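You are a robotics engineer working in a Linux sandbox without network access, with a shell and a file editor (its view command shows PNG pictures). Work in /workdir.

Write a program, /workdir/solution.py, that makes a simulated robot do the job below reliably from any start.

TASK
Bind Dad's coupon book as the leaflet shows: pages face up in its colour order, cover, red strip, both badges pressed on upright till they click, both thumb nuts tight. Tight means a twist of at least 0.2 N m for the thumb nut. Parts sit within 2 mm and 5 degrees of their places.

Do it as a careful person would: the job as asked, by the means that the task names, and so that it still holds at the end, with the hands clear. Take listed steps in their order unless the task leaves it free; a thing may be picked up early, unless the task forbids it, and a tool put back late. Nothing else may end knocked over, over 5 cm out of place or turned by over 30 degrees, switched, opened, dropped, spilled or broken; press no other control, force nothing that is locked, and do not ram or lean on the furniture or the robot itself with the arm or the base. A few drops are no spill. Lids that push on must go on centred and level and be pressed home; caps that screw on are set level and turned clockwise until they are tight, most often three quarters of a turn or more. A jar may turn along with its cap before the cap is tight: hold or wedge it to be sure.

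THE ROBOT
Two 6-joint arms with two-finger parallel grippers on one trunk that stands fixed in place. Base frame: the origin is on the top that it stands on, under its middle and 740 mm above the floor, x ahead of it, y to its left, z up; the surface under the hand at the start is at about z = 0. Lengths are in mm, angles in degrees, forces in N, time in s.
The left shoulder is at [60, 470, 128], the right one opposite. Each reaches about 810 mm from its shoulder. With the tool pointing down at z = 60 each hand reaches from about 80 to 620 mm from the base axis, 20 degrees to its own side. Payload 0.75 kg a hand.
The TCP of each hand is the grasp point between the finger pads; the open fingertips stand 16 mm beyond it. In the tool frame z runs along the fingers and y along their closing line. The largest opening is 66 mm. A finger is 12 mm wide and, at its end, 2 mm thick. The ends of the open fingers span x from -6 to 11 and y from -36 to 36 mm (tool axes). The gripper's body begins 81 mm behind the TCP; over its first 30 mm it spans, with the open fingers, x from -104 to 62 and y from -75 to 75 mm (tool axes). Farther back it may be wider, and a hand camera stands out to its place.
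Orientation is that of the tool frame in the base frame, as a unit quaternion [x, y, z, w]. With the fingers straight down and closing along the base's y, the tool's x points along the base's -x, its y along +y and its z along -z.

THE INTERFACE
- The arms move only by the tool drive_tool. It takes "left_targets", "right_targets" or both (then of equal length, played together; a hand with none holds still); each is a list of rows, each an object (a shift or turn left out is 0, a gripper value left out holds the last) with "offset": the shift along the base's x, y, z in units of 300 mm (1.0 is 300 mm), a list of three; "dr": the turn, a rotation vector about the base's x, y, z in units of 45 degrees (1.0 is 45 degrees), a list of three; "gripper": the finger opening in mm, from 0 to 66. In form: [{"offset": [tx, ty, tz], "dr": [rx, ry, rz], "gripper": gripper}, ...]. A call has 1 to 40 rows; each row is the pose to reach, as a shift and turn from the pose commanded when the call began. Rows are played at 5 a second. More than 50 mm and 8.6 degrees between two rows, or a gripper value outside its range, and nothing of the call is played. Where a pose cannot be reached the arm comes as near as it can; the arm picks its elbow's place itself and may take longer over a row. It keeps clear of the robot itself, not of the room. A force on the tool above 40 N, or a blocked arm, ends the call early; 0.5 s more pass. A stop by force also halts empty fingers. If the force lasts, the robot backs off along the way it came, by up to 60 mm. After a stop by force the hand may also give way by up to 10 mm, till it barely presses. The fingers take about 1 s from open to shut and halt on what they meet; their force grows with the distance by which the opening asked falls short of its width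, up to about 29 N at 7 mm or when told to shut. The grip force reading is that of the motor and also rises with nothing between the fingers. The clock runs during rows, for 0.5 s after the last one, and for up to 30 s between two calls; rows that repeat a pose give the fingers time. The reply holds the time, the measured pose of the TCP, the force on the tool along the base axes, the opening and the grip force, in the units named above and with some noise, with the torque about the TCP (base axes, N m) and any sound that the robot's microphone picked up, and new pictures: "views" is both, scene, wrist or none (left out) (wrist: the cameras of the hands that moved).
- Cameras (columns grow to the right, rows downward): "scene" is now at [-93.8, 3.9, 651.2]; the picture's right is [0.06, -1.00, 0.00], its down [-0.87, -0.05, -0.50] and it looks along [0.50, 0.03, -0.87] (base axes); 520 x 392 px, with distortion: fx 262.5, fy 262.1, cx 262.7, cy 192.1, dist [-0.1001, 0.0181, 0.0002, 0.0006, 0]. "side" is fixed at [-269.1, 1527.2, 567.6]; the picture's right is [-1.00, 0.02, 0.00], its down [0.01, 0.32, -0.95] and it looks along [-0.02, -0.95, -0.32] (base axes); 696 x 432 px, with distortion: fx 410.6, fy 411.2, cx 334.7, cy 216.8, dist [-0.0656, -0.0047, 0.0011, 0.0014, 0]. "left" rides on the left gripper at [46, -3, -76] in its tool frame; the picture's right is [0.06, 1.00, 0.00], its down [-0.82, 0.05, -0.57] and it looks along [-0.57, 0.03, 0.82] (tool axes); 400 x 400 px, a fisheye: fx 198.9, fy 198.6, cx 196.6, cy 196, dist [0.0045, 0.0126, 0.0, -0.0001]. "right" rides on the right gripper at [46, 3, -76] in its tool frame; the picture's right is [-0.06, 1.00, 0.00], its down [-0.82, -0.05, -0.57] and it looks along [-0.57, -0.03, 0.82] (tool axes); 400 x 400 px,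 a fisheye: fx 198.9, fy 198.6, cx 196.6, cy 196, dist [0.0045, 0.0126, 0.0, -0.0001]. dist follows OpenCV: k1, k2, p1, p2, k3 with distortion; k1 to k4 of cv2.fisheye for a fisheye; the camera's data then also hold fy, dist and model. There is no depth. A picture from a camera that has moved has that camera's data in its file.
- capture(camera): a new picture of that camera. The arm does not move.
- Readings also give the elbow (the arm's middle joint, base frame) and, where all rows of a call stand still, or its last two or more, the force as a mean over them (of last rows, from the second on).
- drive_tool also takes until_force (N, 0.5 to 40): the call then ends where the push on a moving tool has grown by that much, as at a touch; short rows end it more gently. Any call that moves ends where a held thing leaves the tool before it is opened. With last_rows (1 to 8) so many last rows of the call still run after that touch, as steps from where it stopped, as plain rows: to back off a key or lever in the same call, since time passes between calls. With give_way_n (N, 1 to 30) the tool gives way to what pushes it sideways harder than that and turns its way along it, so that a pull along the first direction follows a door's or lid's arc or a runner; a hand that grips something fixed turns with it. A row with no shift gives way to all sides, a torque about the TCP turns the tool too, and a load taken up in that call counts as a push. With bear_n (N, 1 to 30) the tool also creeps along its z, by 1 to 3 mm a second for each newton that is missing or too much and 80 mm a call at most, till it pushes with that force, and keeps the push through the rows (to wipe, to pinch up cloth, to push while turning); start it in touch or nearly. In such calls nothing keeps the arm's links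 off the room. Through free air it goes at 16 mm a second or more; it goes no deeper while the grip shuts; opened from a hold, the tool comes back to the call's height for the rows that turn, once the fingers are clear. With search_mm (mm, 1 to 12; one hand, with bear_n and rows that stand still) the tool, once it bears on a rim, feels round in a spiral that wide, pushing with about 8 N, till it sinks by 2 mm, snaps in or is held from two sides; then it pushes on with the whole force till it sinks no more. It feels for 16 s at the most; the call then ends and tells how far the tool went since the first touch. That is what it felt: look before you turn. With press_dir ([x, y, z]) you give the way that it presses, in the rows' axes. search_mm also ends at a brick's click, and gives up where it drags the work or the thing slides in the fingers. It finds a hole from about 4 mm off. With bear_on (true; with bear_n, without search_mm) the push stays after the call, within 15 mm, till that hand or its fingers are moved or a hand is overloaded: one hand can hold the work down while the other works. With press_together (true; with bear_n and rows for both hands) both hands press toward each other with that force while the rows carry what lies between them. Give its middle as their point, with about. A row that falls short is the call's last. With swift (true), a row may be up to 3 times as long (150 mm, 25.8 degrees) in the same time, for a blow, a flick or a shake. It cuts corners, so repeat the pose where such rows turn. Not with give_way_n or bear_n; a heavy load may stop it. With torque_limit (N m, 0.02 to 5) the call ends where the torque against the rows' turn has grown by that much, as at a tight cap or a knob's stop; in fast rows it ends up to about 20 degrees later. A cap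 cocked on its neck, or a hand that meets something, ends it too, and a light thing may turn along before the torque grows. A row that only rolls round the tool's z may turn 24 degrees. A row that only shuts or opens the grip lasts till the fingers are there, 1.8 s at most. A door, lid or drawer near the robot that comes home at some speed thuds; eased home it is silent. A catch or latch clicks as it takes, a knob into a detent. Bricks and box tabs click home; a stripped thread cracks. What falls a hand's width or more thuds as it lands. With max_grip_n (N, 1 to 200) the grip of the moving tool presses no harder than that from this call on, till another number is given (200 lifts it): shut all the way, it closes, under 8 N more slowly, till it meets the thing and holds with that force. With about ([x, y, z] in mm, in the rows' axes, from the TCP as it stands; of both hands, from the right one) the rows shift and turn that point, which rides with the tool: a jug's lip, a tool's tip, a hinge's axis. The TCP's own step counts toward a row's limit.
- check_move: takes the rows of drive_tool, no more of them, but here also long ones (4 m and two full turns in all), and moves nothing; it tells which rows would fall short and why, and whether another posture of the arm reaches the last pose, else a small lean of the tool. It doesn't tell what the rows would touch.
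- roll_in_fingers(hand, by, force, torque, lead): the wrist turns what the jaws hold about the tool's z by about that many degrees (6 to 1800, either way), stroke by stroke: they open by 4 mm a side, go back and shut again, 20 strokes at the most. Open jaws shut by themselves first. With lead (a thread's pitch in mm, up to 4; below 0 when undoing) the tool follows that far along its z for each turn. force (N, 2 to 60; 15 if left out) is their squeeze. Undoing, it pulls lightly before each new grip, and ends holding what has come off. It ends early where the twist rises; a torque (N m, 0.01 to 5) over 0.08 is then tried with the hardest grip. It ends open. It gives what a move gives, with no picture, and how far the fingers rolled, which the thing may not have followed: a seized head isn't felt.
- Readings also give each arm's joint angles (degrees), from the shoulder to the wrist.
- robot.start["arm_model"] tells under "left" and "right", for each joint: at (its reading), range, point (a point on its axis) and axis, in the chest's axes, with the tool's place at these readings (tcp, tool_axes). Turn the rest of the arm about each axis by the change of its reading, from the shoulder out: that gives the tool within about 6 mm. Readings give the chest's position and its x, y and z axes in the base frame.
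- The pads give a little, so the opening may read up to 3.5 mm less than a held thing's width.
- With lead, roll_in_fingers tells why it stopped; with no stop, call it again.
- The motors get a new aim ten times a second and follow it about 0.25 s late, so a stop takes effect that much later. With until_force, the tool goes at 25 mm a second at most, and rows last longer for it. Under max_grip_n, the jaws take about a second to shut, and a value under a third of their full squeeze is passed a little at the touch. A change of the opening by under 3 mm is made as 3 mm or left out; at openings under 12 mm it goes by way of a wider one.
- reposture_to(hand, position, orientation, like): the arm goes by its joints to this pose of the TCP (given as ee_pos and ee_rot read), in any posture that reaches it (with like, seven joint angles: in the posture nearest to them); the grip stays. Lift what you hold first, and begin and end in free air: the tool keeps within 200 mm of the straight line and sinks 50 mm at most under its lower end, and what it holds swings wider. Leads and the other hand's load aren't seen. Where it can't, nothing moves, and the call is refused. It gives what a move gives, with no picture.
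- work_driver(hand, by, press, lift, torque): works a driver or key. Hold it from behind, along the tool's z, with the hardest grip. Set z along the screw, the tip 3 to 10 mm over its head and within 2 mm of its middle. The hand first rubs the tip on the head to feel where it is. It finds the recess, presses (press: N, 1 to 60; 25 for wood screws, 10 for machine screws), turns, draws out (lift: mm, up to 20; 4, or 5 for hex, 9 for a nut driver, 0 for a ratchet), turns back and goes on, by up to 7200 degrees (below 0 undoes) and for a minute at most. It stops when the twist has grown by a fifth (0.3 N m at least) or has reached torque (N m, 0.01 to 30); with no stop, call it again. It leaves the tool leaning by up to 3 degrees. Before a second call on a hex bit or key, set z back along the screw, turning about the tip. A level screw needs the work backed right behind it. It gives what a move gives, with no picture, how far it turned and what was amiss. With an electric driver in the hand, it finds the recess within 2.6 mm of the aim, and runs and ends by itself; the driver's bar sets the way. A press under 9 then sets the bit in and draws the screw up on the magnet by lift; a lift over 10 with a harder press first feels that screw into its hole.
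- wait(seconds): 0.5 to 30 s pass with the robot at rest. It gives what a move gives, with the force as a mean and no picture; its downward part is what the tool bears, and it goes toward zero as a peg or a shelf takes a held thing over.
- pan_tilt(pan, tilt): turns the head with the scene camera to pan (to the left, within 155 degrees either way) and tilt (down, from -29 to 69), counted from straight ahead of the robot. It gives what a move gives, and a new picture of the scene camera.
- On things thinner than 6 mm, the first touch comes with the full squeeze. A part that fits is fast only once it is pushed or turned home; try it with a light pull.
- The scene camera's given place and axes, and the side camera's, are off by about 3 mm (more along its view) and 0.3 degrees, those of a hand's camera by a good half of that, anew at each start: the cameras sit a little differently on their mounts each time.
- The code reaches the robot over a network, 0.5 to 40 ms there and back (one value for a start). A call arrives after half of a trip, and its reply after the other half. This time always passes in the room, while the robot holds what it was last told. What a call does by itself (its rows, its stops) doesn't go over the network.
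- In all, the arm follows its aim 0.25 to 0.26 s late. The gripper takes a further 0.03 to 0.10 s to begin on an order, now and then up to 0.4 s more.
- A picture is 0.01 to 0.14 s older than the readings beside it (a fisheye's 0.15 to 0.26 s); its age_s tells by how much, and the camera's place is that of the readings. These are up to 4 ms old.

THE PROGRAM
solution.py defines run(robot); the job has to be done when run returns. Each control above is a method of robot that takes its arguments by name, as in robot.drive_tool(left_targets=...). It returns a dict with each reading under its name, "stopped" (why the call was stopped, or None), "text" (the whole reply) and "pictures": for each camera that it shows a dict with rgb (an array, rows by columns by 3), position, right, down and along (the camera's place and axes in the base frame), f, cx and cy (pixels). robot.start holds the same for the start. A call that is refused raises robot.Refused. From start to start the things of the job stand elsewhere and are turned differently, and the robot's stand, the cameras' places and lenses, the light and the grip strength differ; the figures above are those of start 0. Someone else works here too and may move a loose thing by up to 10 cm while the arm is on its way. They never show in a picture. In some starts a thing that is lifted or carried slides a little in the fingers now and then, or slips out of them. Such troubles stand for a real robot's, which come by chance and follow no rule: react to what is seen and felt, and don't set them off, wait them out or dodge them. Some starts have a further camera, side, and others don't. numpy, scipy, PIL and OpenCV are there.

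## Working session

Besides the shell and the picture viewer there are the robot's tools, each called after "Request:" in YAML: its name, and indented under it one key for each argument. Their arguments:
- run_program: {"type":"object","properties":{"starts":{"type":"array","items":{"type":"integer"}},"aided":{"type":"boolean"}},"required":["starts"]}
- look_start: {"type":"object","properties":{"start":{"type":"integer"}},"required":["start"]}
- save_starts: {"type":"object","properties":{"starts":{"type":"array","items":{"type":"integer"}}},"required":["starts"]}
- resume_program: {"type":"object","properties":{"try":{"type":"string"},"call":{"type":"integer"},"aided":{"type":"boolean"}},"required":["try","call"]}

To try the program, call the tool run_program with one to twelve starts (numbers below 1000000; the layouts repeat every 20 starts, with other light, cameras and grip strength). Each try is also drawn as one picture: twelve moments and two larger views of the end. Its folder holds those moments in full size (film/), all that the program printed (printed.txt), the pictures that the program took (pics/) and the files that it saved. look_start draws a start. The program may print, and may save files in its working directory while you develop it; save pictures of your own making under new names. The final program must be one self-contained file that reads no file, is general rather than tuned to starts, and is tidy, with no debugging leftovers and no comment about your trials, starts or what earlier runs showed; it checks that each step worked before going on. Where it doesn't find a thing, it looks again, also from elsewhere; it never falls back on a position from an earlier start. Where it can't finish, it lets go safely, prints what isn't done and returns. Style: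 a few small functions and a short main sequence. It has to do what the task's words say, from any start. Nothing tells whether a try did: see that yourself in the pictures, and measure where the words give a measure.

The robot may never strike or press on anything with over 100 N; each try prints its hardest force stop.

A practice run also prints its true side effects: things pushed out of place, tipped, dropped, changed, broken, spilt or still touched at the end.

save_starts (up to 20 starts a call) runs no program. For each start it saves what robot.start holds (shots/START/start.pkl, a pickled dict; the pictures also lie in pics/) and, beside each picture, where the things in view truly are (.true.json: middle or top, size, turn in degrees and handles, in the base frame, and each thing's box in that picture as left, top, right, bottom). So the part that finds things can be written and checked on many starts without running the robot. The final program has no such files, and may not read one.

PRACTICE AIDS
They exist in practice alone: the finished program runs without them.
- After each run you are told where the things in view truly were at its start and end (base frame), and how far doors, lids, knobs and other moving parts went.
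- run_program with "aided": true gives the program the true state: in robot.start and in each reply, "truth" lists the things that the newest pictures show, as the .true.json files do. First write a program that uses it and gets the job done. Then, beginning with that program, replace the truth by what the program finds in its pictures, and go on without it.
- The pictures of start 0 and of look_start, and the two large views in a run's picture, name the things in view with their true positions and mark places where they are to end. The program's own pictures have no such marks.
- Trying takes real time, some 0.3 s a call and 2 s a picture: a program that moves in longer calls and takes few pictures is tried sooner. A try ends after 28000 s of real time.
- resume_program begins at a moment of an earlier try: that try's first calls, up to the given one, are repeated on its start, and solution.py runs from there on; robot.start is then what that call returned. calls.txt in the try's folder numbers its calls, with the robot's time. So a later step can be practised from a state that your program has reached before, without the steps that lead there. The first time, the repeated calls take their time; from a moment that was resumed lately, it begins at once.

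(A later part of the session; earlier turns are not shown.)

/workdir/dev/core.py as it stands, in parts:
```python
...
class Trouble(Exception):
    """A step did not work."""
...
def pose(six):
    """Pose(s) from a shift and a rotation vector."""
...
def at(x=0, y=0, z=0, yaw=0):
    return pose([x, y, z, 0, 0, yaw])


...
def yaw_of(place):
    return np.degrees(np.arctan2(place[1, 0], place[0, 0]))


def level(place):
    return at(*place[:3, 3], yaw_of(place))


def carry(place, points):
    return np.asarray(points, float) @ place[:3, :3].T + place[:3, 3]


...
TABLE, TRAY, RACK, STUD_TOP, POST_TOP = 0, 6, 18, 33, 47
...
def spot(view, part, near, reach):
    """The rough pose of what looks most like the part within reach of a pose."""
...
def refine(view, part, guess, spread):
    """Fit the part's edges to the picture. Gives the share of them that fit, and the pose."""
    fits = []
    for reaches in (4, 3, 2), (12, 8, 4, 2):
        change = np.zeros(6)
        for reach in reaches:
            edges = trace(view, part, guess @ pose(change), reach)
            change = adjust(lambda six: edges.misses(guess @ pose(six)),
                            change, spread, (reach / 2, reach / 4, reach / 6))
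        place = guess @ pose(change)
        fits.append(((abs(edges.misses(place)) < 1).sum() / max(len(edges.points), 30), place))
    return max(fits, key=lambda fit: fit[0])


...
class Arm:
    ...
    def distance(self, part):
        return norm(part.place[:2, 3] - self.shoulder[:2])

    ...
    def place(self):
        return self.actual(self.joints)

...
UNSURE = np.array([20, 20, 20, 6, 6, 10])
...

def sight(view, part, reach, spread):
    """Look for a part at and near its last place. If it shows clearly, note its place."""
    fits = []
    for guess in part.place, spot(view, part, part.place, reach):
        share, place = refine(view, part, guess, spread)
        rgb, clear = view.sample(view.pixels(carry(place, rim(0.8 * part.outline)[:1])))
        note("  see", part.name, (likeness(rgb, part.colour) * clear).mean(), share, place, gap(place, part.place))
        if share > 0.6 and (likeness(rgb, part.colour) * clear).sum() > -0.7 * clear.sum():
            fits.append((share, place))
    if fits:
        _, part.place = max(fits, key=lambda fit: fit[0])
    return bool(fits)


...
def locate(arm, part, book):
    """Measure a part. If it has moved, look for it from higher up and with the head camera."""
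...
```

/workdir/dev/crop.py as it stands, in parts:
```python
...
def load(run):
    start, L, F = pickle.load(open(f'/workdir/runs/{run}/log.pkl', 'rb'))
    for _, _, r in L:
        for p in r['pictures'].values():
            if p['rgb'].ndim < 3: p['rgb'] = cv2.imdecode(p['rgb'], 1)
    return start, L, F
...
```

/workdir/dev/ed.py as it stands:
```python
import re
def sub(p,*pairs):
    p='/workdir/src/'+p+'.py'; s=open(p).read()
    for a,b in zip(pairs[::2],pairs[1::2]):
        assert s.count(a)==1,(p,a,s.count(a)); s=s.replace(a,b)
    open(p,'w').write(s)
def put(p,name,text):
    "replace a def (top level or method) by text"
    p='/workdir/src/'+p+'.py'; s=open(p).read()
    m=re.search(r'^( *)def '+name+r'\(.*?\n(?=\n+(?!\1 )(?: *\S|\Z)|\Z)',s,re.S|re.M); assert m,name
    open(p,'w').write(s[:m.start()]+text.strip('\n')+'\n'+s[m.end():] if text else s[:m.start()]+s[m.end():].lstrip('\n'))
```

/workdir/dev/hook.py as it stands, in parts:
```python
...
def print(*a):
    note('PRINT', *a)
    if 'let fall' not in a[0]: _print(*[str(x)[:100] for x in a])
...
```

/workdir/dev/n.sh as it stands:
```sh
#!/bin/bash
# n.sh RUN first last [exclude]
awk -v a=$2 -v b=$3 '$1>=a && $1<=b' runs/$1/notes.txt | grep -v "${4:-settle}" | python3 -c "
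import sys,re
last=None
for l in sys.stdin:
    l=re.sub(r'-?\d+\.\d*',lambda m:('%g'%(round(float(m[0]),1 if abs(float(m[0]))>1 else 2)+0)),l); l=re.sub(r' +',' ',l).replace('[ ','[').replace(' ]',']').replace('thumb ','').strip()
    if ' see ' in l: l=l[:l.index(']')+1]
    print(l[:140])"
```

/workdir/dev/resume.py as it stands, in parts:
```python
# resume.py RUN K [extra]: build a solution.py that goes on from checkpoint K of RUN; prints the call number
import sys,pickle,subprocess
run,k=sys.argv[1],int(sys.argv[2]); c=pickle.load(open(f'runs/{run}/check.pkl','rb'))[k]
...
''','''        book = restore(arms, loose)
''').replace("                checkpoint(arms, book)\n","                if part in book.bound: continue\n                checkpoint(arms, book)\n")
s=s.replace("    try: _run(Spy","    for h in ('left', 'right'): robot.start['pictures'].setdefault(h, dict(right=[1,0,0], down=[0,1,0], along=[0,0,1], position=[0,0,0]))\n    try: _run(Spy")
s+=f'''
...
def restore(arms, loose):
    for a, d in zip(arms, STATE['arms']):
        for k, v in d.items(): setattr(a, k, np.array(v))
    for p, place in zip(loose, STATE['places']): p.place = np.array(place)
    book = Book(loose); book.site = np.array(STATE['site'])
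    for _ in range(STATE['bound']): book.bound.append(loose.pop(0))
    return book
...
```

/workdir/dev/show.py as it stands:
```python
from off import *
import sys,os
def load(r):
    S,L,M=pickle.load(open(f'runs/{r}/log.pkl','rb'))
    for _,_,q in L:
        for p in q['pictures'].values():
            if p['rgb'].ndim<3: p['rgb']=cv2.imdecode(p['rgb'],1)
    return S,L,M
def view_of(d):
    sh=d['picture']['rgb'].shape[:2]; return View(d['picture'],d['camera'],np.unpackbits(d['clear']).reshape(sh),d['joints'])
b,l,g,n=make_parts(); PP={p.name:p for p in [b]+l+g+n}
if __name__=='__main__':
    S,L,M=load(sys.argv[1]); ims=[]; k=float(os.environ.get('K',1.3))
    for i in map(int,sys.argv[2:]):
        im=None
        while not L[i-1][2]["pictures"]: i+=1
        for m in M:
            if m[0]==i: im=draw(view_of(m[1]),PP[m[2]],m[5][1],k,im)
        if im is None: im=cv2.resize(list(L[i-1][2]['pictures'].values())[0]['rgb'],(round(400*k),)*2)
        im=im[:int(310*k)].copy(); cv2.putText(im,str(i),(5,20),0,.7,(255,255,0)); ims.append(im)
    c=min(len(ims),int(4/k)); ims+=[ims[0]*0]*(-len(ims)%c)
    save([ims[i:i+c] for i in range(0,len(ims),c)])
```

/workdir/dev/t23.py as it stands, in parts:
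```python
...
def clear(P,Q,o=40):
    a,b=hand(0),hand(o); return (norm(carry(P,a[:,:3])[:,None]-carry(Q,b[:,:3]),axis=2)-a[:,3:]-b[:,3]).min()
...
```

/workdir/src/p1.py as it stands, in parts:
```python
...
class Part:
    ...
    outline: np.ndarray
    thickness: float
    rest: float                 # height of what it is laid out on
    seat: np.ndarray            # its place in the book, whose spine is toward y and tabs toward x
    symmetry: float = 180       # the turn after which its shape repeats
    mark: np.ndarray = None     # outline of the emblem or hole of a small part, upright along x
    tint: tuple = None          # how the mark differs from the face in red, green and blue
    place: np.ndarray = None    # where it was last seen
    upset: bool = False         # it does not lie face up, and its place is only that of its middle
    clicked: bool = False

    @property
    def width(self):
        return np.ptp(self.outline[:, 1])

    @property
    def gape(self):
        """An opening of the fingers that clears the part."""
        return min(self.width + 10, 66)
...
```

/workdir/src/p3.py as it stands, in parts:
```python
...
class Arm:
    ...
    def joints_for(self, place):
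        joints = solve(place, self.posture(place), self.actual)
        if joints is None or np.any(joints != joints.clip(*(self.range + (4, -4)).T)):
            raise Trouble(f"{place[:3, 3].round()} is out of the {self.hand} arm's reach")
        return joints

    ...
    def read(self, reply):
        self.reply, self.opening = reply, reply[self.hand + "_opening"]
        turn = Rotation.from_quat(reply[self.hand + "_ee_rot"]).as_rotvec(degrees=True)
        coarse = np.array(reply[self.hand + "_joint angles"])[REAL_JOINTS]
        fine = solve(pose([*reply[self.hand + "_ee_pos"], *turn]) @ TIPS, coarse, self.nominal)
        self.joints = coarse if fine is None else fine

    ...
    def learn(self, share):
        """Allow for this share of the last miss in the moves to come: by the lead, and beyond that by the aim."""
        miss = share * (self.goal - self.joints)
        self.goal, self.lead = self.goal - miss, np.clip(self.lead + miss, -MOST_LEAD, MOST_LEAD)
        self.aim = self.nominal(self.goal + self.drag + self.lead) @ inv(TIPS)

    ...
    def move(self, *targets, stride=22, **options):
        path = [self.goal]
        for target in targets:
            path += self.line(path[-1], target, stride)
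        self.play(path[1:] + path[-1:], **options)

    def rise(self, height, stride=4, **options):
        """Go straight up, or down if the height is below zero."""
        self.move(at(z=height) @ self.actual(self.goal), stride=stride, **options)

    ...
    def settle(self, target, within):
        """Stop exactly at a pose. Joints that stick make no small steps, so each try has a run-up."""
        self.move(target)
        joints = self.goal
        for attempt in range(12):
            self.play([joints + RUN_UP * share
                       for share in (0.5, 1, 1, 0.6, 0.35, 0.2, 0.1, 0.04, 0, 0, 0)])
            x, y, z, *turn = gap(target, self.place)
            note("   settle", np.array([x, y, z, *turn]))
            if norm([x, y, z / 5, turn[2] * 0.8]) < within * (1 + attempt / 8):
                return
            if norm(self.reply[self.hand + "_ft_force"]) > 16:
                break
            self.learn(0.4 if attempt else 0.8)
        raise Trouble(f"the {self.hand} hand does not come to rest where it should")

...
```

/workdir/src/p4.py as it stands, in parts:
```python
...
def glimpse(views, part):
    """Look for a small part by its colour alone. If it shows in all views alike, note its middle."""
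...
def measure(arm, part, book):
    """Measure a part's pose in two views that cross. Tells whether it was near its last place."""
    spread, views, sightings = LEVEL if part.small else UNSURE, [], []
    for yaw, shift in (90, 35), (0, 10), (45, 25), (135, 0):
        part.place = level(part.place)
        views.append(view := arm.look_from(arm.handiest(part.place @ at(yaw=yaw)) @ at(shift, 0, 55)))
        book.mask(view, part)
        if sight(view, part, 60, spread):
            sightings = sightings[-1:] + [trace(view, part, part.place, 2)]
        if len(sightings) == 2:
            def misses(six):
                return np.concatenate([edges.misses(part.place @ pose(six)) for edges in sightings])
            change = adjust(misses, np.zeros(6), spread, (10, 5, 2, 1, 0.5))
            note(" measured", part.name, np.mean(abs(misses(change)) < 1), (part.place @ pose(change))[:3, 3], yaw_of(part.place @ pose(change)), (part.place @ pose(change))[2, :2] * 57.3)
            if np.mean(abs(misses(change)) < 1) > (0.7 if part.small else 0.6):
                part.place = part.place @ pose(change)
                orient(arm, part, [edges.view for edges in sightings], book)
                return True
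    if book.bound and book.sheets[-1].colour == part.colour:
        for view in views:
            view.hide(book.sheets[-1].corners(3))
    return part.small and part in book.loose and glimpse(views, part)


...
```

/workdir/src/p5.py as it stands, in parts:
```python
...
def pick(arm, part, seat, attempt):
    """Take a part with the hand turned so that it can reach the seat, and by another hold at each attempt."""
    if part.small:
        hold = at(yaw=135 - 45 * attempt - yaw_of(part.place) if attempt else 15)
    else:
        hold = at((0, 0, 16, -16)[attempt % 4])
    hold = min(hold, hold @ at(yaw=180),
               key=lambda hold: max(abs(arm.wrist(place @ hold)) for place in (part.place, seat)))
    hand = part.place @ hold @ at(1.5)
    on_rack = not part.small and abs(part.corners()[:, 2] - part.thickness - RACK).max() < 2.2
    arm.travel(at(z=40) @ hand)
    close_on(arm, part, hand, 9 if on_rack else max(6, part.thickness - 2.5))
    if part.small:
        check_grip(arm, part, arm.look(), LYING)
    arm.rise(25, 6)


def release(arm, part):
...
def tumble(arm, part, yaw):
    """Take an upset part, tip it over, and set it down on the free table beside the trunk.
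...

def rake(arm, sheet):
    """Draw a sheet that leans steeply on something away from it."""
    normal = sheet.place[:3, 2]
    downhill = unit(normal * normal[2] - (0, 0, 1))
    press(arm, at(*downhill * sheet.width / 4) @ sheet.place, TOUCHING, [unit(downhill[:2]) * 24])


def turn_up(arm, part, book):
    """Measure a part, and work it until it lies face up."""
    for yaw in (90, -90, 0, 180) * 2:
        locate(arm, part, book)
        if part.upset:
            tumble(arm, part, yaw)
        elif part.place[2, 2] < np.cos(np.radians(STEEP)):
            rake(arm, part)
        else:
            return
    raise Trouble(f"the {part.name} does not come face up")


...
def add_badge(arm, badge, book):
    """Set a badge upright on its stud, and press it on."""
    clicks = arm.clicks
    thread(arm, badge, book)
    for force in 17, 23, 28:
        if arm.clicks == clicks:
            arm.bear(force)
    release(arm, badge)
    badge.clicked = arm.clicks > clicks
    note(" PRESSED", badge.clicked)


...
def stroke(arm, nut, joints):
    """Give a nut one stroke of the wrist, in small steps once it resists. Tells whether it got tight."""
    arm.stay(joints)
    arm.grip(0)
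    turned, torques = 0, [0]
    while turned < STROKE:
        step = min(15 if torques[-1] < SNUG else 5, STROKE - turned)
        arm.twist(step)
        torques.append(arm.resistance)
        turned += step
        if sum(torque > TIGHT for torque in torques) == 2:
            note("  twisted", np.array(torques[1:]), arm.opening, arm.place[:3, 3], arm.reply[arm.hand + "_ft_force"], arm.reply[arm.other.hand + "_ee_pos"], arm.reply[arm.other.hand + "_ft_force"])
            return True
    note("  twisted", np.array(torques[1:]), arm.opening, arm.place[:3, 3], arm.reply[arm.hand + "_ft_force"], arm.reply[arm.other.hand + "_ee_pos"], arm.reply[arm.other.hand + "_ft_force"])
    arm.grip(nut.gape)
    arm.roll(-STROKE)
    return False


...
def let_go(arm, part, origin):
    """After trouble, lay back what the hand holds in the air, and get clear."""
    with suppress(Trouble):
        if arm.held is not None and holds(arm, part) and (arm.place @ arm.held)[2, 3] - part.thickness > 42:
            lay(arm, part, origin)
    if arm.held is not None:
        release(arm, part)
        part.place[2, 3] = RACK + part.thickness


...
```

```bash
cd /workdir; python3 - <<'EOF'
import pickle,glob,numpy as np,re
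F=[]
for f in sorted(glob.glob('/workdir/runs/03[015]*/log.pkl'))+['/workdir/runs/034_start87/log.pkl','/workdir/runs/034_start80/log.pkl']:
    try: L=pickle.load(open(f,'rb'))[1]
    except Exception as e: continue
    N=open(f.replace('log.pkl','notes.txt')).read().split('\n')
    for i,l in enumerate(N):
        if ' settle ' in l:
            c=int(l.split()[0]); n,kw,r=L[c-1]; h='left' if 'left_targets' in kw else 'right'
            nxt=next(x for x in N[i:] if 'settle' not in x and 'sink' not in x and ' held ' not in x)
            F.append((round(float(np.linalg.norm(r[h+'_ft_force'])),1),f[14:26],c,r[h+'_ft_force'],re.sub(' +',' ',l[l.index('['):])[:22],' settle ' in N[i+1],nxt[:40]))
F.sort(); print(len(F),np.percentile([f[0] for f in F],[50,90,99])); [print(*f) for f in F[-12:]]
EOF
```

```text
2343 [ 4.5  6.  12.5]
15.2 031_start77/ 421 [4.8, -11.0, 9.3] [ 0.29 1.95 -0.64 0.19 True 428  PROBE star badge -0.96 [ 1.71 -0.1 
15.3 035_start119 313 [-2.4, -0.8, 15.1] [ 3.75 2.08 -3.03 0.36 True 315  PROBE white page 0.13 [-0.45 -0.27 
15.3 035_start119 314 [-1.3, -1.2, 15.2] [ 0.5 0.43 -2.06 0.25  False 315  PROBE white page 0.13 [-0.45 -0.27 
15.5 035_start116 141 [-2.2, 2.5, 15.1] [ 1.9 -1.14 -3.92 -0.1 True 145    ease [-4.7, -4.5, 13.3] [253.12 -
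15.9 031_start77/ 423 [4.5, -10.3, 11.3] [ 1.12 1.88 -0.68 0.23 True 428  PROBE star badge -0.96 [ 1.71 -0.1 
16.1 034_start80/ 707 [-8.6, 13.6, 0.5] [ 2.52 -1.65 1.09 -0.3 True 711  took heart badge 21.1 [ 1.05  1.8  
16.4 035_start114 696 [-8.1, 14.3, -0.2] [ 1.94 0.25 1.1 -0.29  True 700  PROBE first thumb nut 0.14 [ 1.24 -
16.5 035_start119 309 [3.8, -9.5, 12.9] [ 1.52 2.5 -4.36 0.48  True 315  PROBE white page 0.13 [-0.45 -0.27 
17.9 035_start116 142 [-3.2, 1.0, 17.6] [ 3.29 -1.6 -3.64 -0.4 True 145    ease [-4.7, -4.5, 13.3] [253.12 -
18.4 035_start116 143 [-1.5, 4.7, 17.7] [ 0.76 -1.61 -3.44 -0. True 145    ease [-4.7, -4.5, 13.3] [253.12 -
19.2 035_start116 144 [-1.6, 4.4, 18.6] [-0.21 -1.4 -1.22 -0.2 False 145    ease [-4.7, -4.5, 13.3] [253.12 -
22.6 035_start119 1264 [-9.2, 20.6, -0.9] [ 1.72 -2.21 8. -0.81  True 1268  gripped second thumb nut 23.2 [ -2
```

```bash
cd /workdir; sed -i 's/\.clicked/.fast/g' src/p5.py; PYTHONPATH=$PYTHONPATH:dev python3 - <<'EOF'
from ed import *
sub('p3','''"_ft_force"]) > 16:''','''"_ft_force"]) > 25:''','''        self.move(target)
        joints = self.goal
''','''        self.move(target)
        joints = self.joints_for(target)
''')
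sub('p1','''    clicked: bool = False
''','''    fast: bool = False          # it has clicked on, or has been turned onto its thread
''')
sub('p4','''part in book.loose and glimpse(views, part)''','''part in book.loose and not part.fast and glimpse(views, part)''')
sub('p5','''    turned, torques = 0, [0]
''','''    nut.fast, turned, torques = True, 0, [0]
''')
EOF
grep -n "fast" src/*.py; grep -h "out of reach" runs/031_*/notes.txt | wc -l;  grep "out of reach" runs/031_*/notes.txt | cut -c1-200 | head -5; cat dev/build.sh; dev/n.sh 035_start101 120 131 "settle\| see" | cut -c1-100;  dev/n.sh 035_start116 128 175 "settle\| see\|sink\|facing" | cut -c1-100 | head -20
```

```text
src/p1.py:105:    fast: bool = False          # it has clicked on, or has been turned onto its thread
src/p4.py:173:    return part.small and part in book.loose and not part.fast and glimpse(views, part)
src/p5.py:218:    badge.fast = arm.clicks > clicks
src/p5.py:219:    note(" PRESSED", badge.fast)
src/p5.py:225:        badge.fast = badge.fast or press(arm, badge.place, force)
src/p5.py:226:    if not badge.fast:
src/p5.py:248:    nut.fast, turned, torques = True, 0, [0]
src/p5.py:300:    entered = part.fast or part.lift(seat) < part.travel - 2
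src/p5.py:314:def fit(arms, part, book, add, fasten):
src/p5.py:315:    """Add a part to the book, see that it sits in its place, and fasten it."""
src/p5.py:327:            if not (seated(part, book) or part.fast):
src/p5.py:332:                return fasten and fasten(arm, part, book)
src/p5.py:347:        for parts, add, fasten in (([board], lay_board, None), (leaves, slip_on, flatten),
src/p5.py:351:                fit(arms, part, book, add, fasten)
4
runs/031_start61/notes.txt:733 TEXT right hand out of reach, approached as far as the arm can: row 1 (row 1: the arm can't take that pose from this posture; short by 0.0 mm and 3.0 degrees)
runs/031_start61/notes.txt:1030 TEXT right hand out of reach, approached as far as the arm can: row 1 (row 1: the arm can't take that pose from this posture; short by 0.0 mm and 3.0 degrees)
runs/031_start61/notes.txt:1054 TEXT right hand out of reach, approached as far as the arm can: row 1 (row 1: the arm can't take that pose from this posture; short by 0.0 mm and 3.0 degrees)
runs/031_start64/notes.txt:786 TEXT right hand out of reach, approached as far as the arm can: row 1 (row 1: the arm can't take that pose from this posture; short by 0.0 mm and 3.0 degrees)
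#!/bin/bash
# usage: build.sh [extra dev files]  -> solution.py
cd /workdir; cat src/p?.py > dev/core.py; cat dev/core.py "$@" > solution.py
125 STOPPED stopped in row 7 (left hand): the held thing left the tool; the commanded pose is now th
125 PRINT red page: stopped in row 7 (left hand): the held thing left the tool
127 ===== red page left 291.4
131 measured red page 0.78 [230.5 2.4 30.4] 179.4 [-0.46 38.8]
131 facing [[93.3, 85.1], [16.5, 10.2]]
131 TRUTH red page False [230.5 2.4 30.4] [[[225, -1, 29], 43, 179]]
131 SEATED? red page [-7.4 2 20 -42.6 -0.29 -0.86]
129 ===== orange page right 94.1
134 measured orange page 0.96 [247.4 -15.1 15] -83.4 [0.48 0.17]
134 TRUTH orange page False [247.4 -15.1 15] [[[249, -21, 13], 0, -84]]
134 SEATED? orange page [12.5 -18.2 1 0 0 96.8]
145 ease [-4.7, -4.5, 13.3] [253.1 -11 24.2]
145 PRINT orange page: something beside the orange page is in the way
145 ===== orange page right 340.1
153 measured orange page 0.33 [301.1 55.4 16.9] -119.5 [-0.21 3.1]
155 SEARCH orange page [202.9 -73.9 9 0 0 18]
159 measured orange page 0.4 [209 -28.3 28.3] -70.5 [-3.1 -1.5]
161 measured orange page 0.4 [208.9 -28.6 28.3] -70.4 [-3.4 -0.82]
163 measured orange page 0.09 [258.6 25.4 16.6] -101.2 [3.1 -9.3]
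165 SEARCH orange page [202 -74 9 0 0 15]
171 measured orange page 0.35 [291.5 -8 14.6] 93.7 [2 17.1]
173 measured orange page 0.23 [408 78.9 -65.1] 54.7 [-8.6 -3.8]
175 SEARCH orange page [238.9 -109.9 9 0 0 -30]
```

```bash
cd /workdir; python3 - <<'EOF'
s=open('dev/resume.py').read()
s=s.replace("import sys,","import os,sys,").replace("    for p, place in zip(loose","        a.goal = a.joints; a.learn(0)\n    for p, place in zip(loose")
s=s.replace('''"                if part in book.bound: continue\\n''','''f"                if part in book.bound: continue\\n                if len(book.bound) >= {os.environ.get('UPTO',99)}: return\\n''')
open('dev/resume.py','w').write(s)
EOF
UPTO=2 python3 dev/resume.py 035_start101 1
```

```text
resume at call 75
```

Request:
resume_program:
  try: "035_start101"
  call: 127

```text
start 101: the program ran to its end; ended at 1667 s after 634 calls; force stops 0; side effects: none; picture: runs/036_start101/film.png
truly, at the start (base frame, mm): book back board middle [250.0, -65.0, 23.0], turned -1.0 degrees; coupon page middle [335.0, 332.0, 20.0], turned -91.0 degrees; coupon page middle [369.0, 193.0, 20.0], turned -1.0 degrees; coupon page middle [433.0, -323.0, 20.0], turned -89.0 degrees; coupon page middle [245.0, 334.0, 20.0], turned -91.0 degrees; coupon page middle [253.0, -327.0, 20.0], turned -89.0 degrees; coupon page middle [425.0, 331.0, 20.0], turned -91.0 degrees; book front board middle [343.0, -319.0, 22.0], turned -89.0 degrees; spine strip middle [340.0, -212.0, 21.0], turned 1.0 degrees; star badge middle [233.0, 195.0, 11.0], turned -91.0 degrees; thumb nut middle [216.0, -192.0, 13.0], turned -51.0 degrees; heart badge middle [439.0, -159.0, 11.0], turned -89.0 degrees; thumb nut middle [334.0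, -161.0, 13.0], turned -89.0 degrees; cover tray middle [341.0, -274.0, 9.0], turned -89.0 degrees; page tray middle [335.0, 288.0, 9.0], turned -91.0 degrees; coupon book leaflet middle [622.0, 21.0, 133.0], turned -89.0 degrees
truly, at the end (base frame, mm): book back board middle [233.0, -9.0, 23.0], turned 179.0 degrees; coupon page middle [226.0, -6.0, 29.0], turned 179.0 degrees; coupon page middle [368.0, 193.0, 20.0], turned -1.0 degrees; coupon page middle [433.0, -323.0, 20.0], turned -89.0 degrees; coupon page middle [245.0, 334.0, 20.0], turned -91.0 degrees; coupon page middle [253.0, -327.0, 20.0], turned -89.0 degrees; coupon page middle [425.0, 331.0, 20.0], turned -91.0 degrees; book front board middle [343.0, -319.0, 22.0], turned -89.0 degrees; spine strip middle [340.0, -212.0, 21.0], turned 1.0 degrees; star badge middle [233.0, 195.0, 11.0], turned -91.0 degrees; thumb nut middle [216.0, -192.0, 13.0], turned -51.0 degrees; heart badge middle [439.0, -159.0, 11.0], turned -89.0 degrees; thumb nut middle [334.0, -161.0, 13.0], turned -89.0 degrees; page tray middle [335.0, 288.0, 9.0], turned -91.0 degrees; cover tray middle [341.0, -274.0, 9.0], turned -89.0 degrees; red t-shirt middle [629.0, 410.0, 35.0], its own corners (two of the hem, then the upper outer ends) [[548.0, 415.0, 2.0], [624.0, 433.0, 1.0], [645.0, 312.0, 1.0], [568.0, 483.0, 3.0]], the middle of its top edge [721.0, 357.0, 2.0], 17% lying open
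truly, parts that move: blue gift mailer front wall turns from 90 (shut) to 0 (open) degrees: 0 at the start, 0 to 0 on the way, 0 at the end
red page: the red page is not to be seen
red page: the red page is not to be seen
red page: the red page is not to be seen
red page: the red page is not to be seen
red page: the red page is not to be seen
red page: the red page has moved
red page: the red page does not come face up
red page: the red page does not come face up
red page: the red page does not come face up
Not done: red page, orange page, yellow page, green page, blue page, white page, cover, strip, star
```

```bash
cd /workdir; dev/n.sh 036_start101 0 32 "facing" | cut -c1-110 | uniq | head -40; K=2 PYTHONPATH=$PYTHONPATH:dev python3 dev/show.py 036_start101 2 4
```

```text
0 CHECKPOINT 1
0 ===== red page left 291.4
2 see red page -0.56 0.33 [323.7 343.1 124.8 5.6 -4.5 67.5]
2 see red page -0.66 0.27 [377 294 20.5 1.8 -1 114]
4 see red page -0.46 0.4 [326.9 379.1 118.8 -19.7 14.1 92.8]
4 see red page -0.51 0.38 [280.9 282.9 37.7 0.31 -3.4 2.9]
6 see red page -0.83 0.31 [380.1 333.2 87.5 -5.7 3.1 94.9]
6 see red page -1 0.33 [320.8 342.8 27.9 -0.66 2.5 0.2]
8 see red page -0.69 0.39 [310 294.5 86.3 0.97 -16.4 81.5]
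8 see red page -0.48 0.32 [306.4 400.4 55.6 -2.9 1.5 94.5]
10 SEARCH red page [244 330 9 0 0 78]
12 see red page -1 0.53 [248.1 339.2 6 -9.4 12.9 84]
12 see red page -0.41 0.35 [278.9 299.9 104.5 -0.84 -0.99 121.9]
14 see red page -1 0.54 [246.8 340.9 6.8 -5 13.2 85.8]
14 see red page -0.52 0.21 [292.2 276.6 11.2 -0.63 0.41 130.7]
16 see red page -0.96 0.52 [247 333.3 11.6 -7.8 13.4 84]
16 see red page -0.63 0.17 [303.4 306.1 16.7 -0.35 0.19 1.1]
18 see red page -0.91 0.18 [239.2 342 21.3 -10.2 12.7 70.1]
18 see red page -0.49 0.26 [299 297.7 31.1 3.8 -1.1 171.7]
20 SEARCH red page [216 0 9 0 0 0]
22 see red page 0.96 0.51 [215.6 -2.4 12.6 -6.2 -1.3 -0.37]
22 see red page 0.87 0.56 [212.1 -4.6 7.4 -4.8 -1.3 -0.62]
24 see red page 0.97 0.53 [221.1 0.21 -1.8 -1.8 -2.5 -0.7]
24 see red page 0.93 0.7 [223.1 0.41 6.2 -22.8 -8.2 -4.3]
26 see red page 0.53 0.4 [212.1 0.8 25.8 -4.2 -3 -0.01]
26 see red page 0.97 0.56 [244.3 -4.2 11.3 -13.7 -1.6 -0.75]
28 see red page 0.93 0.49 [212.5 -5.1 -2.8 -17.6 -21.5 -2.5]
28 see red page 0.76 0.48 [224.8 -10.5 9.3 -6.3 9.8 -5.4]
30 SEARCH red page [268 482 9 0 0 -69]
32 see red page -0.53 0.03 [263.9 526.6 110.7 1.5 -7.7 -74.6]
32 see red page -0.54 0.07 [344.4 561 80.9 0.51 -4.3 -97.3]
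```

View /workdir/v/a.png

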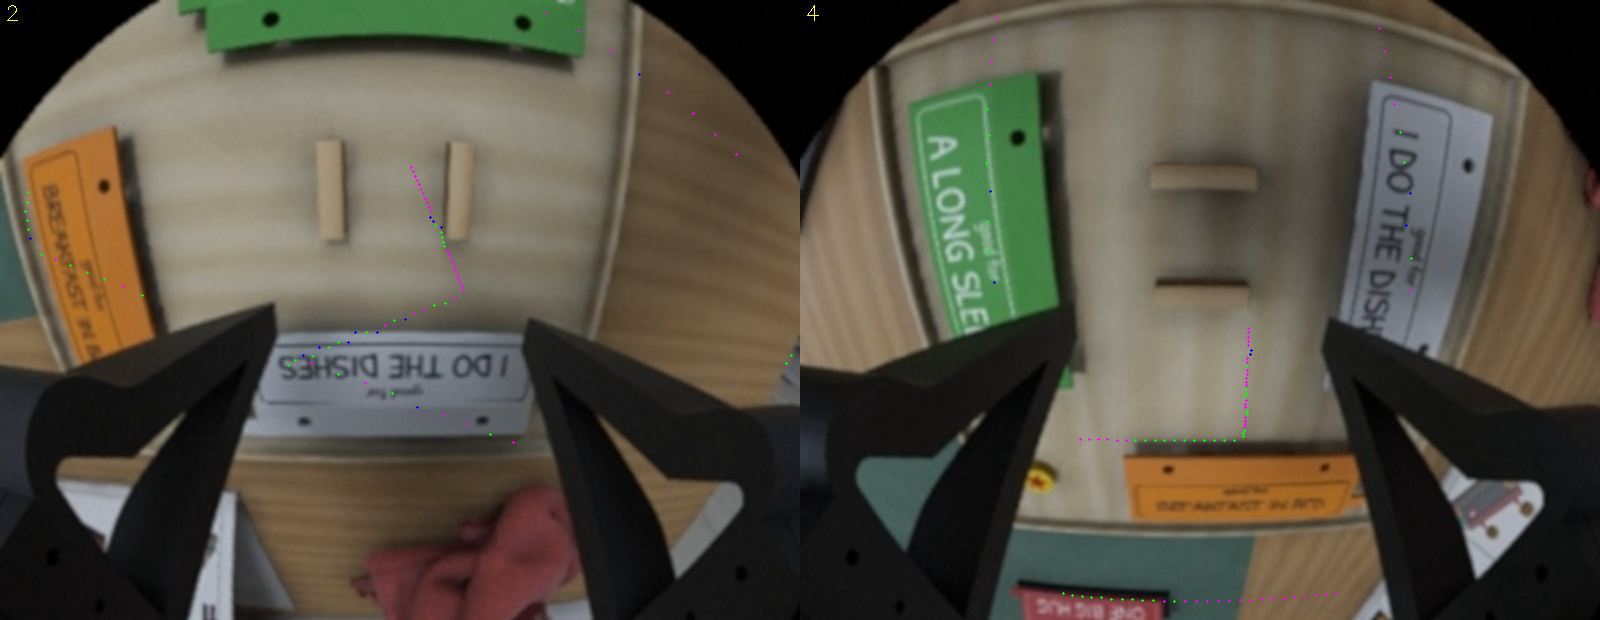

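```bash
cd /workdir; A=$(grep " bear " runs/036_start101/notes.txt | head -1 | cut -d' ' -f1); dev/n.sh 036_start101 $((A-9)) $((A+22)) "facing" | cut -c1-110 | uniq | head -34;  PYTHONPATH=$PYTHONPATH:dev A=$A python3 - <<'EOF'
from show import *
S,L,M=load('036_start101'); A=int(os.environ['A'])
for c in range(A-2,A+4): q=L[c-1][2]; print(c,q['left_ee_pos'],q['left_ft_force'],q['right_ee_pos'],q['right_ft_force'])
EOF
K=2 PYTHONPATH=$PYTHONPATH:dev python3 dev/show.py 036_start101 $((A+2)) $((A+6))
```

```text
338 see red page 0.81 0.79 [207.2 -0.1 1.7 -26.9 27 167.8]
338 see red page 0.21 0.86 [214.9 -4.6 22.8 -22.4 30 168.9]
338 measured red page 0.4 [213.2 -4.2 24.7] 175.1 [-16.7 20.8]
340 see red page 0.19 0.61 [213.7 -3.9 8 -7.5 -7.2 -178.1]
340 see red page 0.01 0.65 [234.4 -6.7 11.7 -9.2 -0.8 -177.7]
340 measured red page 0.61 [222 -3.3 26.5] 176.6 [-7.1 27.3]
343 settle [1.7 0.09 -0.01 0.1 -0.33 -0.11]
344 settle [-1.3 0.42 -0.4 0.21 0.02 -0.11]
344 sink 6.4 0.4 4.2
345 sink 4.3 4.7 6.5
346 sink 2.7 7.5 10.9
347 bear 11 [2.1, 6.7, 10.2] [222.1 12.1 22.1]
351 see red page 0.17 0.74 [212.1 -6.1 33.2 -25.8 34.9 165.7]
351 see red page 0.16 0.73 [212.1 -6.1 33.4 -25.9 35 165.5]
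353 see red page 0.39 0.62 [223.3 1.7 20.4 -0.66 -9.3 179]
353 see red page 1 0.92 [227.3 0.32 30.9 -0.09 61.4 168.5]
353 measured red page 0.78 [227.4 0.86 31.6] 179.4 [0.66 38.2]
356 settle [1.1 0.44 0.18 0.09 -0.06 0.07]
357 settle [-1.1 -0.2 -0.04 -0.03 -0.06 0.07]
357 sink 6 0.04 3.6
359 bear 11 [2.6, 7.9, 9.7] [229.1 13 21.4]
363 see red page 1 0.94 [227 0.52 31.6 0.34 63.8 167.8]
363 see red page 1 0.78 [227.9 -1.3 34.1 -4 -58.8 -169]
365 see red page 0.99 0.96 [227.2 0.66 30.8 -0.22 62.8 168.1]
365 see red page 0.55 0.76 [217.8 -5.1 21.4 -22.5 27 171.8]
365 measured red page 0.95 [227.3 1 30.9] 179.5 [0.28 38.6]
368 settle [-0.52 0.07 -0.86 0.2 -0.17 0.04]
368 sink 6.9 0.86 3.1
345 [305.0, 464.4, 229.5] [-6.5, -0.4, -5.9] [227.3, 6.5, 39.7] [0.4, 2.5, 6.5]
346 [305.1, 464.4, 229.5] [-6.6, -0.3, -6.0] [227.9, 7.6, 38.1] [2.8, 6.8, 10.9]
347 [305.1, 464.4, 229.5] [-6.5, -0.8, -5.4] [227.9, 7.6, 38.1] [2.1, 6.7, 10.2]
348 [305.1, 464.4, 229.5] [-7.5, 0.6, -5.7] [222.9, 28.9, 32.8] [-4.3, -13.8, -0.5]
349 [305.1, 464.4, 229.5] [-6.3, 0.1, -6.0] [223.6, 29.8, 57.4] [1.1, 3.9, -7.1]
350 [305.1, 464.4, 229.5] [-5.7, 0.0, -6.6] [230.3, 29.3, 94.3] [0.5, 3.0, -5.2]
```

View /workdir/v/a.png

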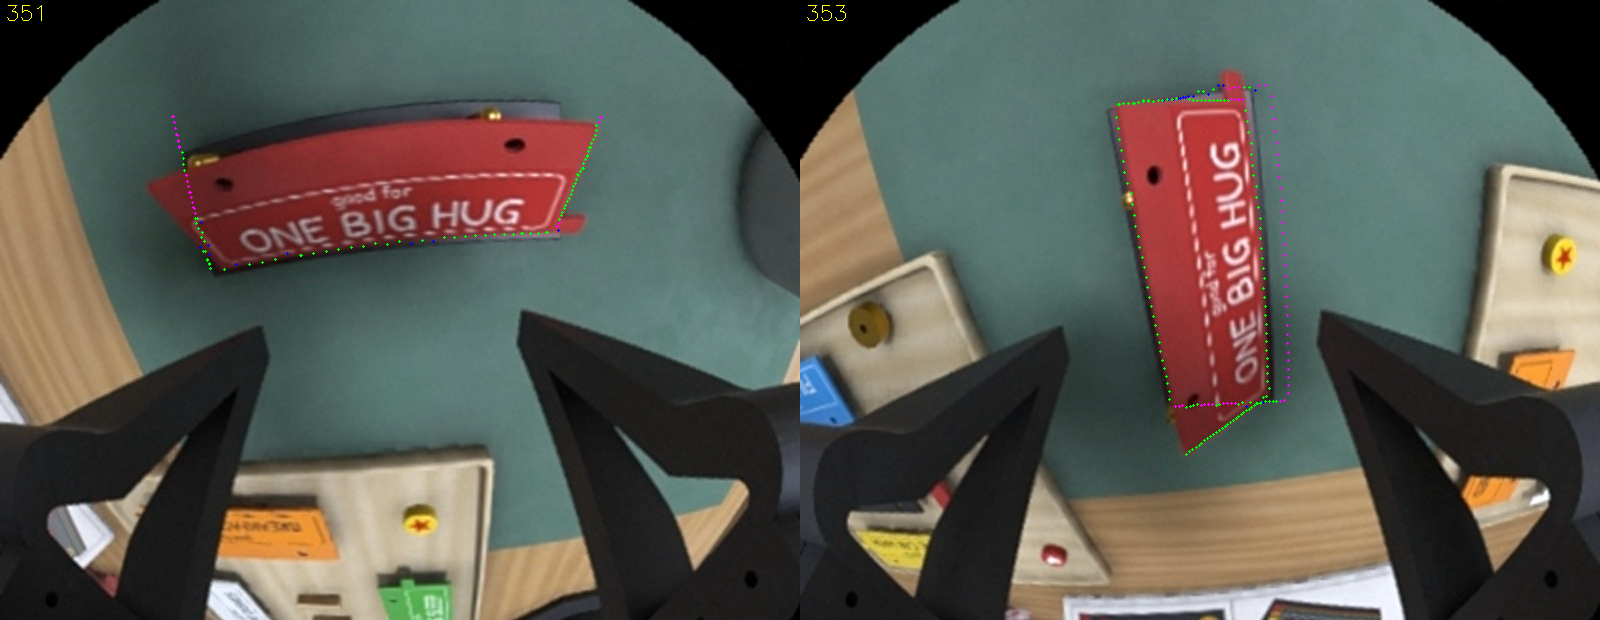

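```bash
cd /workdir; PYTHONPATH=$PYTHONPATH:dev python3 - <<'EOF'
from ed import *
import re
s=open('src/p5.py').read()
a=s.index('def rake'); b=s.index('def turn_up'); s=s[:a]+s[b:]
s=re.sub(r'STEEP = .*\n','',s); open('src/p5.py','w').write(s)
put('p5','turn_up','''def turn_up(arm, part, book):
    """Measure a part, and tumble it until it lies face up."""
    for yaw in (90, -90, 0, 180) * 2:
        locate(arm, part, book)
        if not part.upset:
            return
        tumble(arm, part, yaw)
    raise Trouble(f"the {part.name} does not come face up")
''')
sub('p3','''        return norm(part.place[:2, 3] - self.shoulder[:2])''','''        """How far from the shoulder the wrist is when it is over a part's face."""
        return norm((carry(part.place, (0, 0, 200)) - self.shoulder)[:2])''')
sub('p4','''    fits = []
    for guess in part.place, spot(view, part, part.place, reach):
''','''    fits, rough = [], spot(view, part, part.place, reach)
    for guess in part.place, rough, *(level(rough) @ pose([0, 0, 0, lean, 0, 0]) for lean in leans):
''','def sight(view, part, reach, spread):','def sight(view, part, reach, spread, leans=()):')
EOF
dev/build.sh dev/hook.py; PYTHONPATH=$PYTHONPATH:dev python3 - <<'EOF'
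from show import *
import core
np.set_printoptions(precision=0, suppress=True, linewidth=200)
S,L,M=load('036_start101'); part=PP['red page']
core.note=lambda *a: print('   ',round(a[3],2),a[4][:3,3],a[4][:2,2]*57,end='')
seen=set()
for m in M:
    if m[0] in (22,24,26,28,338,340,351,353) and m[0] not in seen:
        seen.add(m[0])
        for g in (at(216,0,9),at(232,-5,21,180)):
            part.place=g; print(m[0],end=''); core.sight(view_of(m[1]),part,60,UNSURE,(35,-35)); print()
EOF
```

```text
22    0.66 [213.   0.   9.] [-8. 29.]    0.6 [214.  -5.   8.] [-1.  1.]    0.4 [221. -13.   7.] [ 12. -28.]    0.73 [217.   6.  -4.] [ 1. 40.]
22    0.45 [229.  -1.  21.] [-0. -1.]    0.56 [220.  -3.  12.] [3. 3.]    0.67 [221.   1.  10.] [ 0. 36.]    0.5 [220. -13.  22.] [  2. -36.]
24    0.56 [220.   0.  -4.] [-8. 11.]    0.66 [224.   0.   7.] [-6. 21.]    0.46 [221.  -5.  12.] [ -4. -30.]    0.68 [227.  12.  -3.] [ 1. 43.]
24    0.64 [225.  -3.  20.] [-8. 18.]    0.64 [220.  -3.  13.] [-14.  13.]    0.64 [227.   3.  12.] [ 0. 33.]    0.49 [228.  -2.  25.] [  3. -29.]
26    0.61 [214.  -3.  16.] [5. 1.]    0.55 [242.  -5.  11.] [-2.  5.]    0.41 [251. -12.  21.] [  3. -29.]    0.77 [248.  -0.   7.] [ 8. 31.]
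26    0.64 [232.  -3.  19.] [-2.  0.]    0.77 [244.   0.  12.] [ 6. 31.]    0.82 [242.   2.   7.] [ 1. 36.]    0.46 [244. -12.  24.] [ -2. -31.]
28    0.45 [226. -10.   9.] [10.  6.]    0.55 [227.  -4.  23.] [6. 3.]    0.69 [217. -36. -12.] [-11. -47.]    0.74 [223.  -1.   0.] [-2. 35.]
28    0.49 [231.  -8.  17.] [-2. -1.]    0.49 [220.  -8.  19.] [-4. -3.]    0.74 [224.  -1.   7.] [-3. 34.]    0.46 [225. -18.  11.] [ -0. -31.]
338    0.65 [209.   2.  -0.] [-12.  21.]    0.7 [209.   1.  -0.] [-13.  21.]    0.55 [217.  -3.   5.] [  3. -33.]    0.66 [216.   7.  -2.] [-3. 33.]
338    0.62 [228.  -4.   6.] [-2. -8.]    0.76 [215.  -3.  22.] [-13.  20.]    0.71 [219.   5.   6.] [-2. 34.]    0.49 [222.  -0.  22.] [  2. -30.]
340    0.61 [214.  -4.   7.] [5. 3.]    0.81 [246.   4.   7.] [ 9. 27.]    0.34 [242.   3.   1.] [  1. -35.]    0.84 [241.  14.  -2.] [ 1. 37.]
340    0.55 [233.  -7.  19.] [4. 3.]    0.45 [236.  -7.  13.] [9. 0.]    0.68 [234.   1.  15.] [-2. 32.]    0.31 [227.   0.  18.] [ -1. -37.]
351    0.68 [211.   2.   9.] [-7. 29.]    0.71 [209.   1.  10.] [-9. 27.]    0.44 [215.   0.   6.] [  1. -28.]    0.71 [212.   8.  -3.] [-1. 36.]
351    0.72 [237.  -3.  32.] [ 8. 31.]    0.69 [214.  -5.  31.] [-12.  25.]    0.67 [214.  -4.  29.] [-11.  27.]    0.52 [225.  -0.   9.] [  1. -30.]
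353    0.72 [221.  -3.   0.] [-8. 16.]    0.72 [221.  -2.   1.] [-7. 16.]    0.59 [221.  -5.   9.] [ -5. -27.]    0.71 [223.   1.   3.] [-3. 29.]
353    0.74 [222.  -5.  18.] [-9. 14.]    0.62 [221.  -4.  13.] [-11.  -2.]    0.74 [226.  -2.  27.] [-2. 30.]    0.73 [226.  -4.  24.] [  5. -30.]
```

```bash
cd /workdir; PYTHONPATH=$PYTHONPATH:dev python3 - <<'EOF'
from ed import *
sub('p4','''    for guess in part.place, rough, *(level(rough) @ pose([0, 0, 0, lean, 0, 0]) for lean in leans):
''','''    propped = at(*rough[:2, 3], POST_TOP - part.width / 4, yaw_of(rough))
    for guess in part.place, rough, *(propped @ pose([0, 0, 0, lean, 0, 0]) for lean in leans):
''')
EOF
dev/build.sh dev/hook.py; PYTHONPATH=$PYTHONPATH:dev python3 - <<'EOF'
from show import *
import core
np.set_printoptions(precision=0, suppress=True, linewidth=200)
S,L,M=load('036_start101'); part=PP['red page']
R=[]
core.note=lambda *a: R.append(round(float(a[3]),2))
seen=set()
for m in M:
    if m[0] in (22,24,26,28,338,340,351,353) and m[0] not in seen:
        seen.add(m[0])
        for g in (at(216,0,9),at(232,-5,21,180)):
            part.place=g; R.clear(); core.sight(view_of(m[1]),part,60,UNSURE,(35,-35)); print(m[0],R,part.place[:3,3],part.place[:2,2]*57,end='   ')
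        print()
EOF
```

```text
22 [0.66, 0.6, 0.43, 0.38] [213.   0.   9.] [-8. 29.]   22 [0.45, 0.56, 0.34, 0.44] [232.  -5.  21.] [0. 0.]   
24 [0.56, 0.66, 0.47, 0.87] [231.   2.  31.] [ 0. 38.]   24 [0.64, 0.64, 0.83, 0.5] [231.   2.  32.] [ 1. 38.]   
26 [0.61, 0.55, 0.6, 0.48] [214.  -3.  16.] [5. 1.]   26 [0.64, 0.77, 0.76, 0.7] [244.   0.  12.] [ 6. 31.]   
28 [0.45, 0.55, 0.66, 0.22] [226. -11.  37.] [ -2. -31.]   28 [0.49, 0.49, 0.9, 0.45] [230.   2.  32.] [-1. 36.]   
338 [0.65, 0.7, 0.56, 0.62] [209.   1.  -0.] [-13.  21.]   338 [0.62, 0.76, 0.76, 0.29] [215.  -3.  22.] [-13.  20.]   
340 [0.61, 0.81, 0.37, 0.57] [246.   4.   7.] [ 9. 27.]   340 [0.55, 0.45, 0.81, 0.19] [229.  -3.  35.] [ 2. 35.]   
351 [0.68, 0.71, 0.42, 0.48] [209.   1.  10.] [-9. 27.]   351 [0.72, 0.69, 0.66, 0.32] [237.  -3.  32.] [ 8. 31.]   
353 [0.72, 0.72, 0.56, 0.9] [227.   1.  30.] [ 0. 38.]   353 [0.74, 0.62, 0.9, 0.68] [228.  -1.  38.] [ 4. 35.]   
```

```bash
cd /workdir; PYTHONPATH=$PYTHONPATH:dev python3 - <<'EOF'
from ed import *
sub('p4','''    fits, rough = [], spot(view, part, part.place, reach)
    propped = at(*rough[:2, 3], POST_TOP - part.width / 4, yaw_of(rough))
    for guess in part.place, rough, *(propped @ pose([0, 0, 0, lean, 0, 0]) for lean in leans):
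''','''    fits, propped = [], at(*part.place[:2, 3], POST_TOP - part.width / 4, yaw_of(part.place))
    planes = [part.place] + [propped @ pose([0, 0, 0, lean, 0, 0]) for lean in leans]
    for guess in part.place, *(spot(view, part, plane, reach) for plane in planes):
''')
EOF
dev/build.sh dev/hook.py; time PYTHONPATH=$PYTHONPATH:dev python3 - <<'EOF'
from show import *
import core
np.set_printoptions(precision=0, suppress=True, linewidth=200)
S,L,M=load('036_start101'); part=PP['red page']
R=[]
core.note=lambda *a: R.append(round(float(a[3]),2))
seen=set()
for m in M:
    if m[0] in (22,24,26,28,338,340,351,353) and m[0] not in seen:
        seen.add(m[0])
        for g in (at(216,0,9),at(232,-5,21,180)):
            part.place=g; R.clear(); core.sight(view_of(m[1]),part,60,UNSURE,(35,-35)); print(m[0],R,part.place[:3,3],part.place[:2,2]*57,end='   ')
        print()
EOF
```

```text
22 [0.66, 0.6, 0.37, 0.94] [230.   2.  31.] [-0. 38.]   22 [0.45, 0.56, 0.94, 0.41] [230.   2.  31.] [-0. 38.]   
24 [0.56, 0.66, 0.39, 0.88] [231.   2.  30.] [ 0. 38.]   24 [0.64, 0.64, 0.88, 0.49] [231.   3.  30.] [-0. 38.]   
26 [0.61, 0.55, 0.42, 0.99] [231.   2.  33.] [ 1. 37.]   26 [0.64, 0.77, 0.99, 0.51] [231.   1.  33.] [ 2. 36.]   
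28 [0.45, 0.55, 0.63, 0.9] [230.   1.  32.] [-1. 36.]   28 [0.49, 0.49, 0.9, 0.57] [230.   2.  32.] [-1. 36.]   
338 [0.65, 0.7, 0.57, 0.81] [225.   2.  28.] [-2. 37.]   338 [0.62, 0.76, 0.83, 0.36] [225.   2.  28.] [-2. 37.]   
340 [0.61, 0.81, 0.49, 0.86] [228.  -2.  33.] [ 2. 36.]   340 [0.55, 0.45, 0.96, 0.52] [226.   3.  29.] [-0. 40.]   
351 [0.68, 0.71, 0.32, 0.91] [227.   1.  32.] [ 1. 38.]   351 [0.72, 0.69, 0.91, 0.3] [227.   1.  32.] [ 0. 38.]   
353 [0.72, 0.72, 0.54, 0.9] [227.   1.  30.] [ 0. 38.]   353 [0.74, 0.62, 0.9, 0.6] [227.   1.  30.] [ 0. 38.]   
real	0m10.100s
user	0m10.240s
sys	0m0.056s
```

```bash
cd /workdir; PYTHONPATH=$PYTHONPATH:dev python3 - <<'EOF'
from ed import *
sub('p4','''    fits, propped = [], at(*part.place[:2, 3], POST_TOP - part.width / 4, yaw_of(part.place))
    planes = [part.place] + [propped @ pose([0, 0, 0, lean, 0, 0]) for lean in leans]
''','''    fits, planes = [], [part.place]
    if part.astray and part.width > 50 and spread is UNSURE:     # it may lean on the posts
        propped = at(*part.place[:2, 3], POST_TOP - part.width / 4, yaw_of(part.place))
        planes += [propped @ pose([0, 0, 0, lean, 0, 0]) for lean in (35, -35)]
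''','def sight(view, part, reach, spread, leans=()):','def sight(view, part, reach, spread):')
sub('p1','''    upset: bool''','''    astray: bool = False        # there has been trouble with it since it was last picked up
    upset: bool''')
sub('p5','''    arm.rise(25, 6)
''','''    arm.rise(25, 6)
    part.astray = False
''','''and get clear."""
''','''and get clear."""
    part.astray = True
''')
EOF
cat > dev/x4.py <<'EOF'


_fit = fit
def fit(arms, part, *a):
    part.place = at(232, -5, 21, 180); part.astray = True; return _fit(arms, part, *a)
EOF
UPTO=2 python3 dev/resume.py 035_start101 1 dev/x4.py
```

```text
resume at call 75
```

Request:
resume_program:
  try: "035_start101"
  call: 127

```text
start 101: the program ran to its end; ended at 474 s after 79 calls; force stops 0; side effects: none; picture: runs/037_start101/film.png
truly, at the start (base frame, mm): book back board middle [250.0, -65.0, 23.0], turned -1.0 degrees; coupon page middle [335.0, 332.0, 20.0], turned -91.0 degrees; coupon page middle [369.0, 193.0, 20.0], turned -1.0 degrees; coupon page middle [433.0, -323.0, 20.0], turned -89.0 degrees; coupon page middle [245.0, 334.0, 20.0], turned -91.0 degrees; coupon page middle [253.0, -327.0, 20.0], turned -89.0 degrees; coupon page middle [425.0, 331.0, 20.0], turned -91.0 degrees; book front board middle [343.0, -319.0, 22.0], turned -89.0 degrees; spine strip middle [340.0, -212.0, 21.0], turned 1.0 degrees; star badge middle [233.0, 195.0, 11.0], turned -91.0 degrees; thumb nut middle [216.0, -192.0, 13.0], turned -51.0 degrees; heart badge middle [439.0, -159.0, 11.0], turned -89.0 degrees; thumb nut middle [334.0, -161.0, 13.0], turned -89.0 degrees; cover tray middle [341.0, -274.0, 9.0], turned -89.0 degrees; page tray middle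 [335.0, 288.0, 9.0], turned -91.0 degrees; coupon book leaflet middle [622.0, 21.0, 133.0], turned -89.0 degrees
truly, at the end (base frame, mm): book back board middle [236.0, -22.0, 23.0], turned 179.0 degrees; coupon page middle [231.0, -7.0, 10.0], turned -179.0 degrees; coupon page middle [368.0, 193.0, 20.0], turned -1.0 degrees; coupon page middle [433.0, -323.0, 20.0], turned -89.0 degrees; coupon page middle [245.0, 334.0, 20.0], turned -91.0 degrees; coupon page middle [253.0, -327.0, 20.0], turned -89.0 degrees; coupon page middle [425.0, 331.0, 20.0], turned -91.0 degrees; book front board middle [343.0, -319.0, 22.0], turned -89.0 degrees; spine strip middle [340.0, -212.0, 21.0], turned 1.0 degrees; star badge middle [233.0, 195.0, 11.0], turned -91.0 degrees; thumb nut middle [216.0, -192.0, 13.0], turned -51.0 degrees; heart badge middle [439.0, -159.0, 11.0], turned -89.0 degrees; thumb nut middle [334.0, -161.0, 13.0], turned -89.0 degrees; cover tray middle [341.0, -274.0, 9.0], turned -89.0 degrees; page tray middle [335.0, 288.0, 9.0], turned -91.0 degrees; coupon book leaflet middle [622.0, 21.0, 133.0], turned -89.0 degrees
red page: [229.   1.  71.] is out of the right arm's reach
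```

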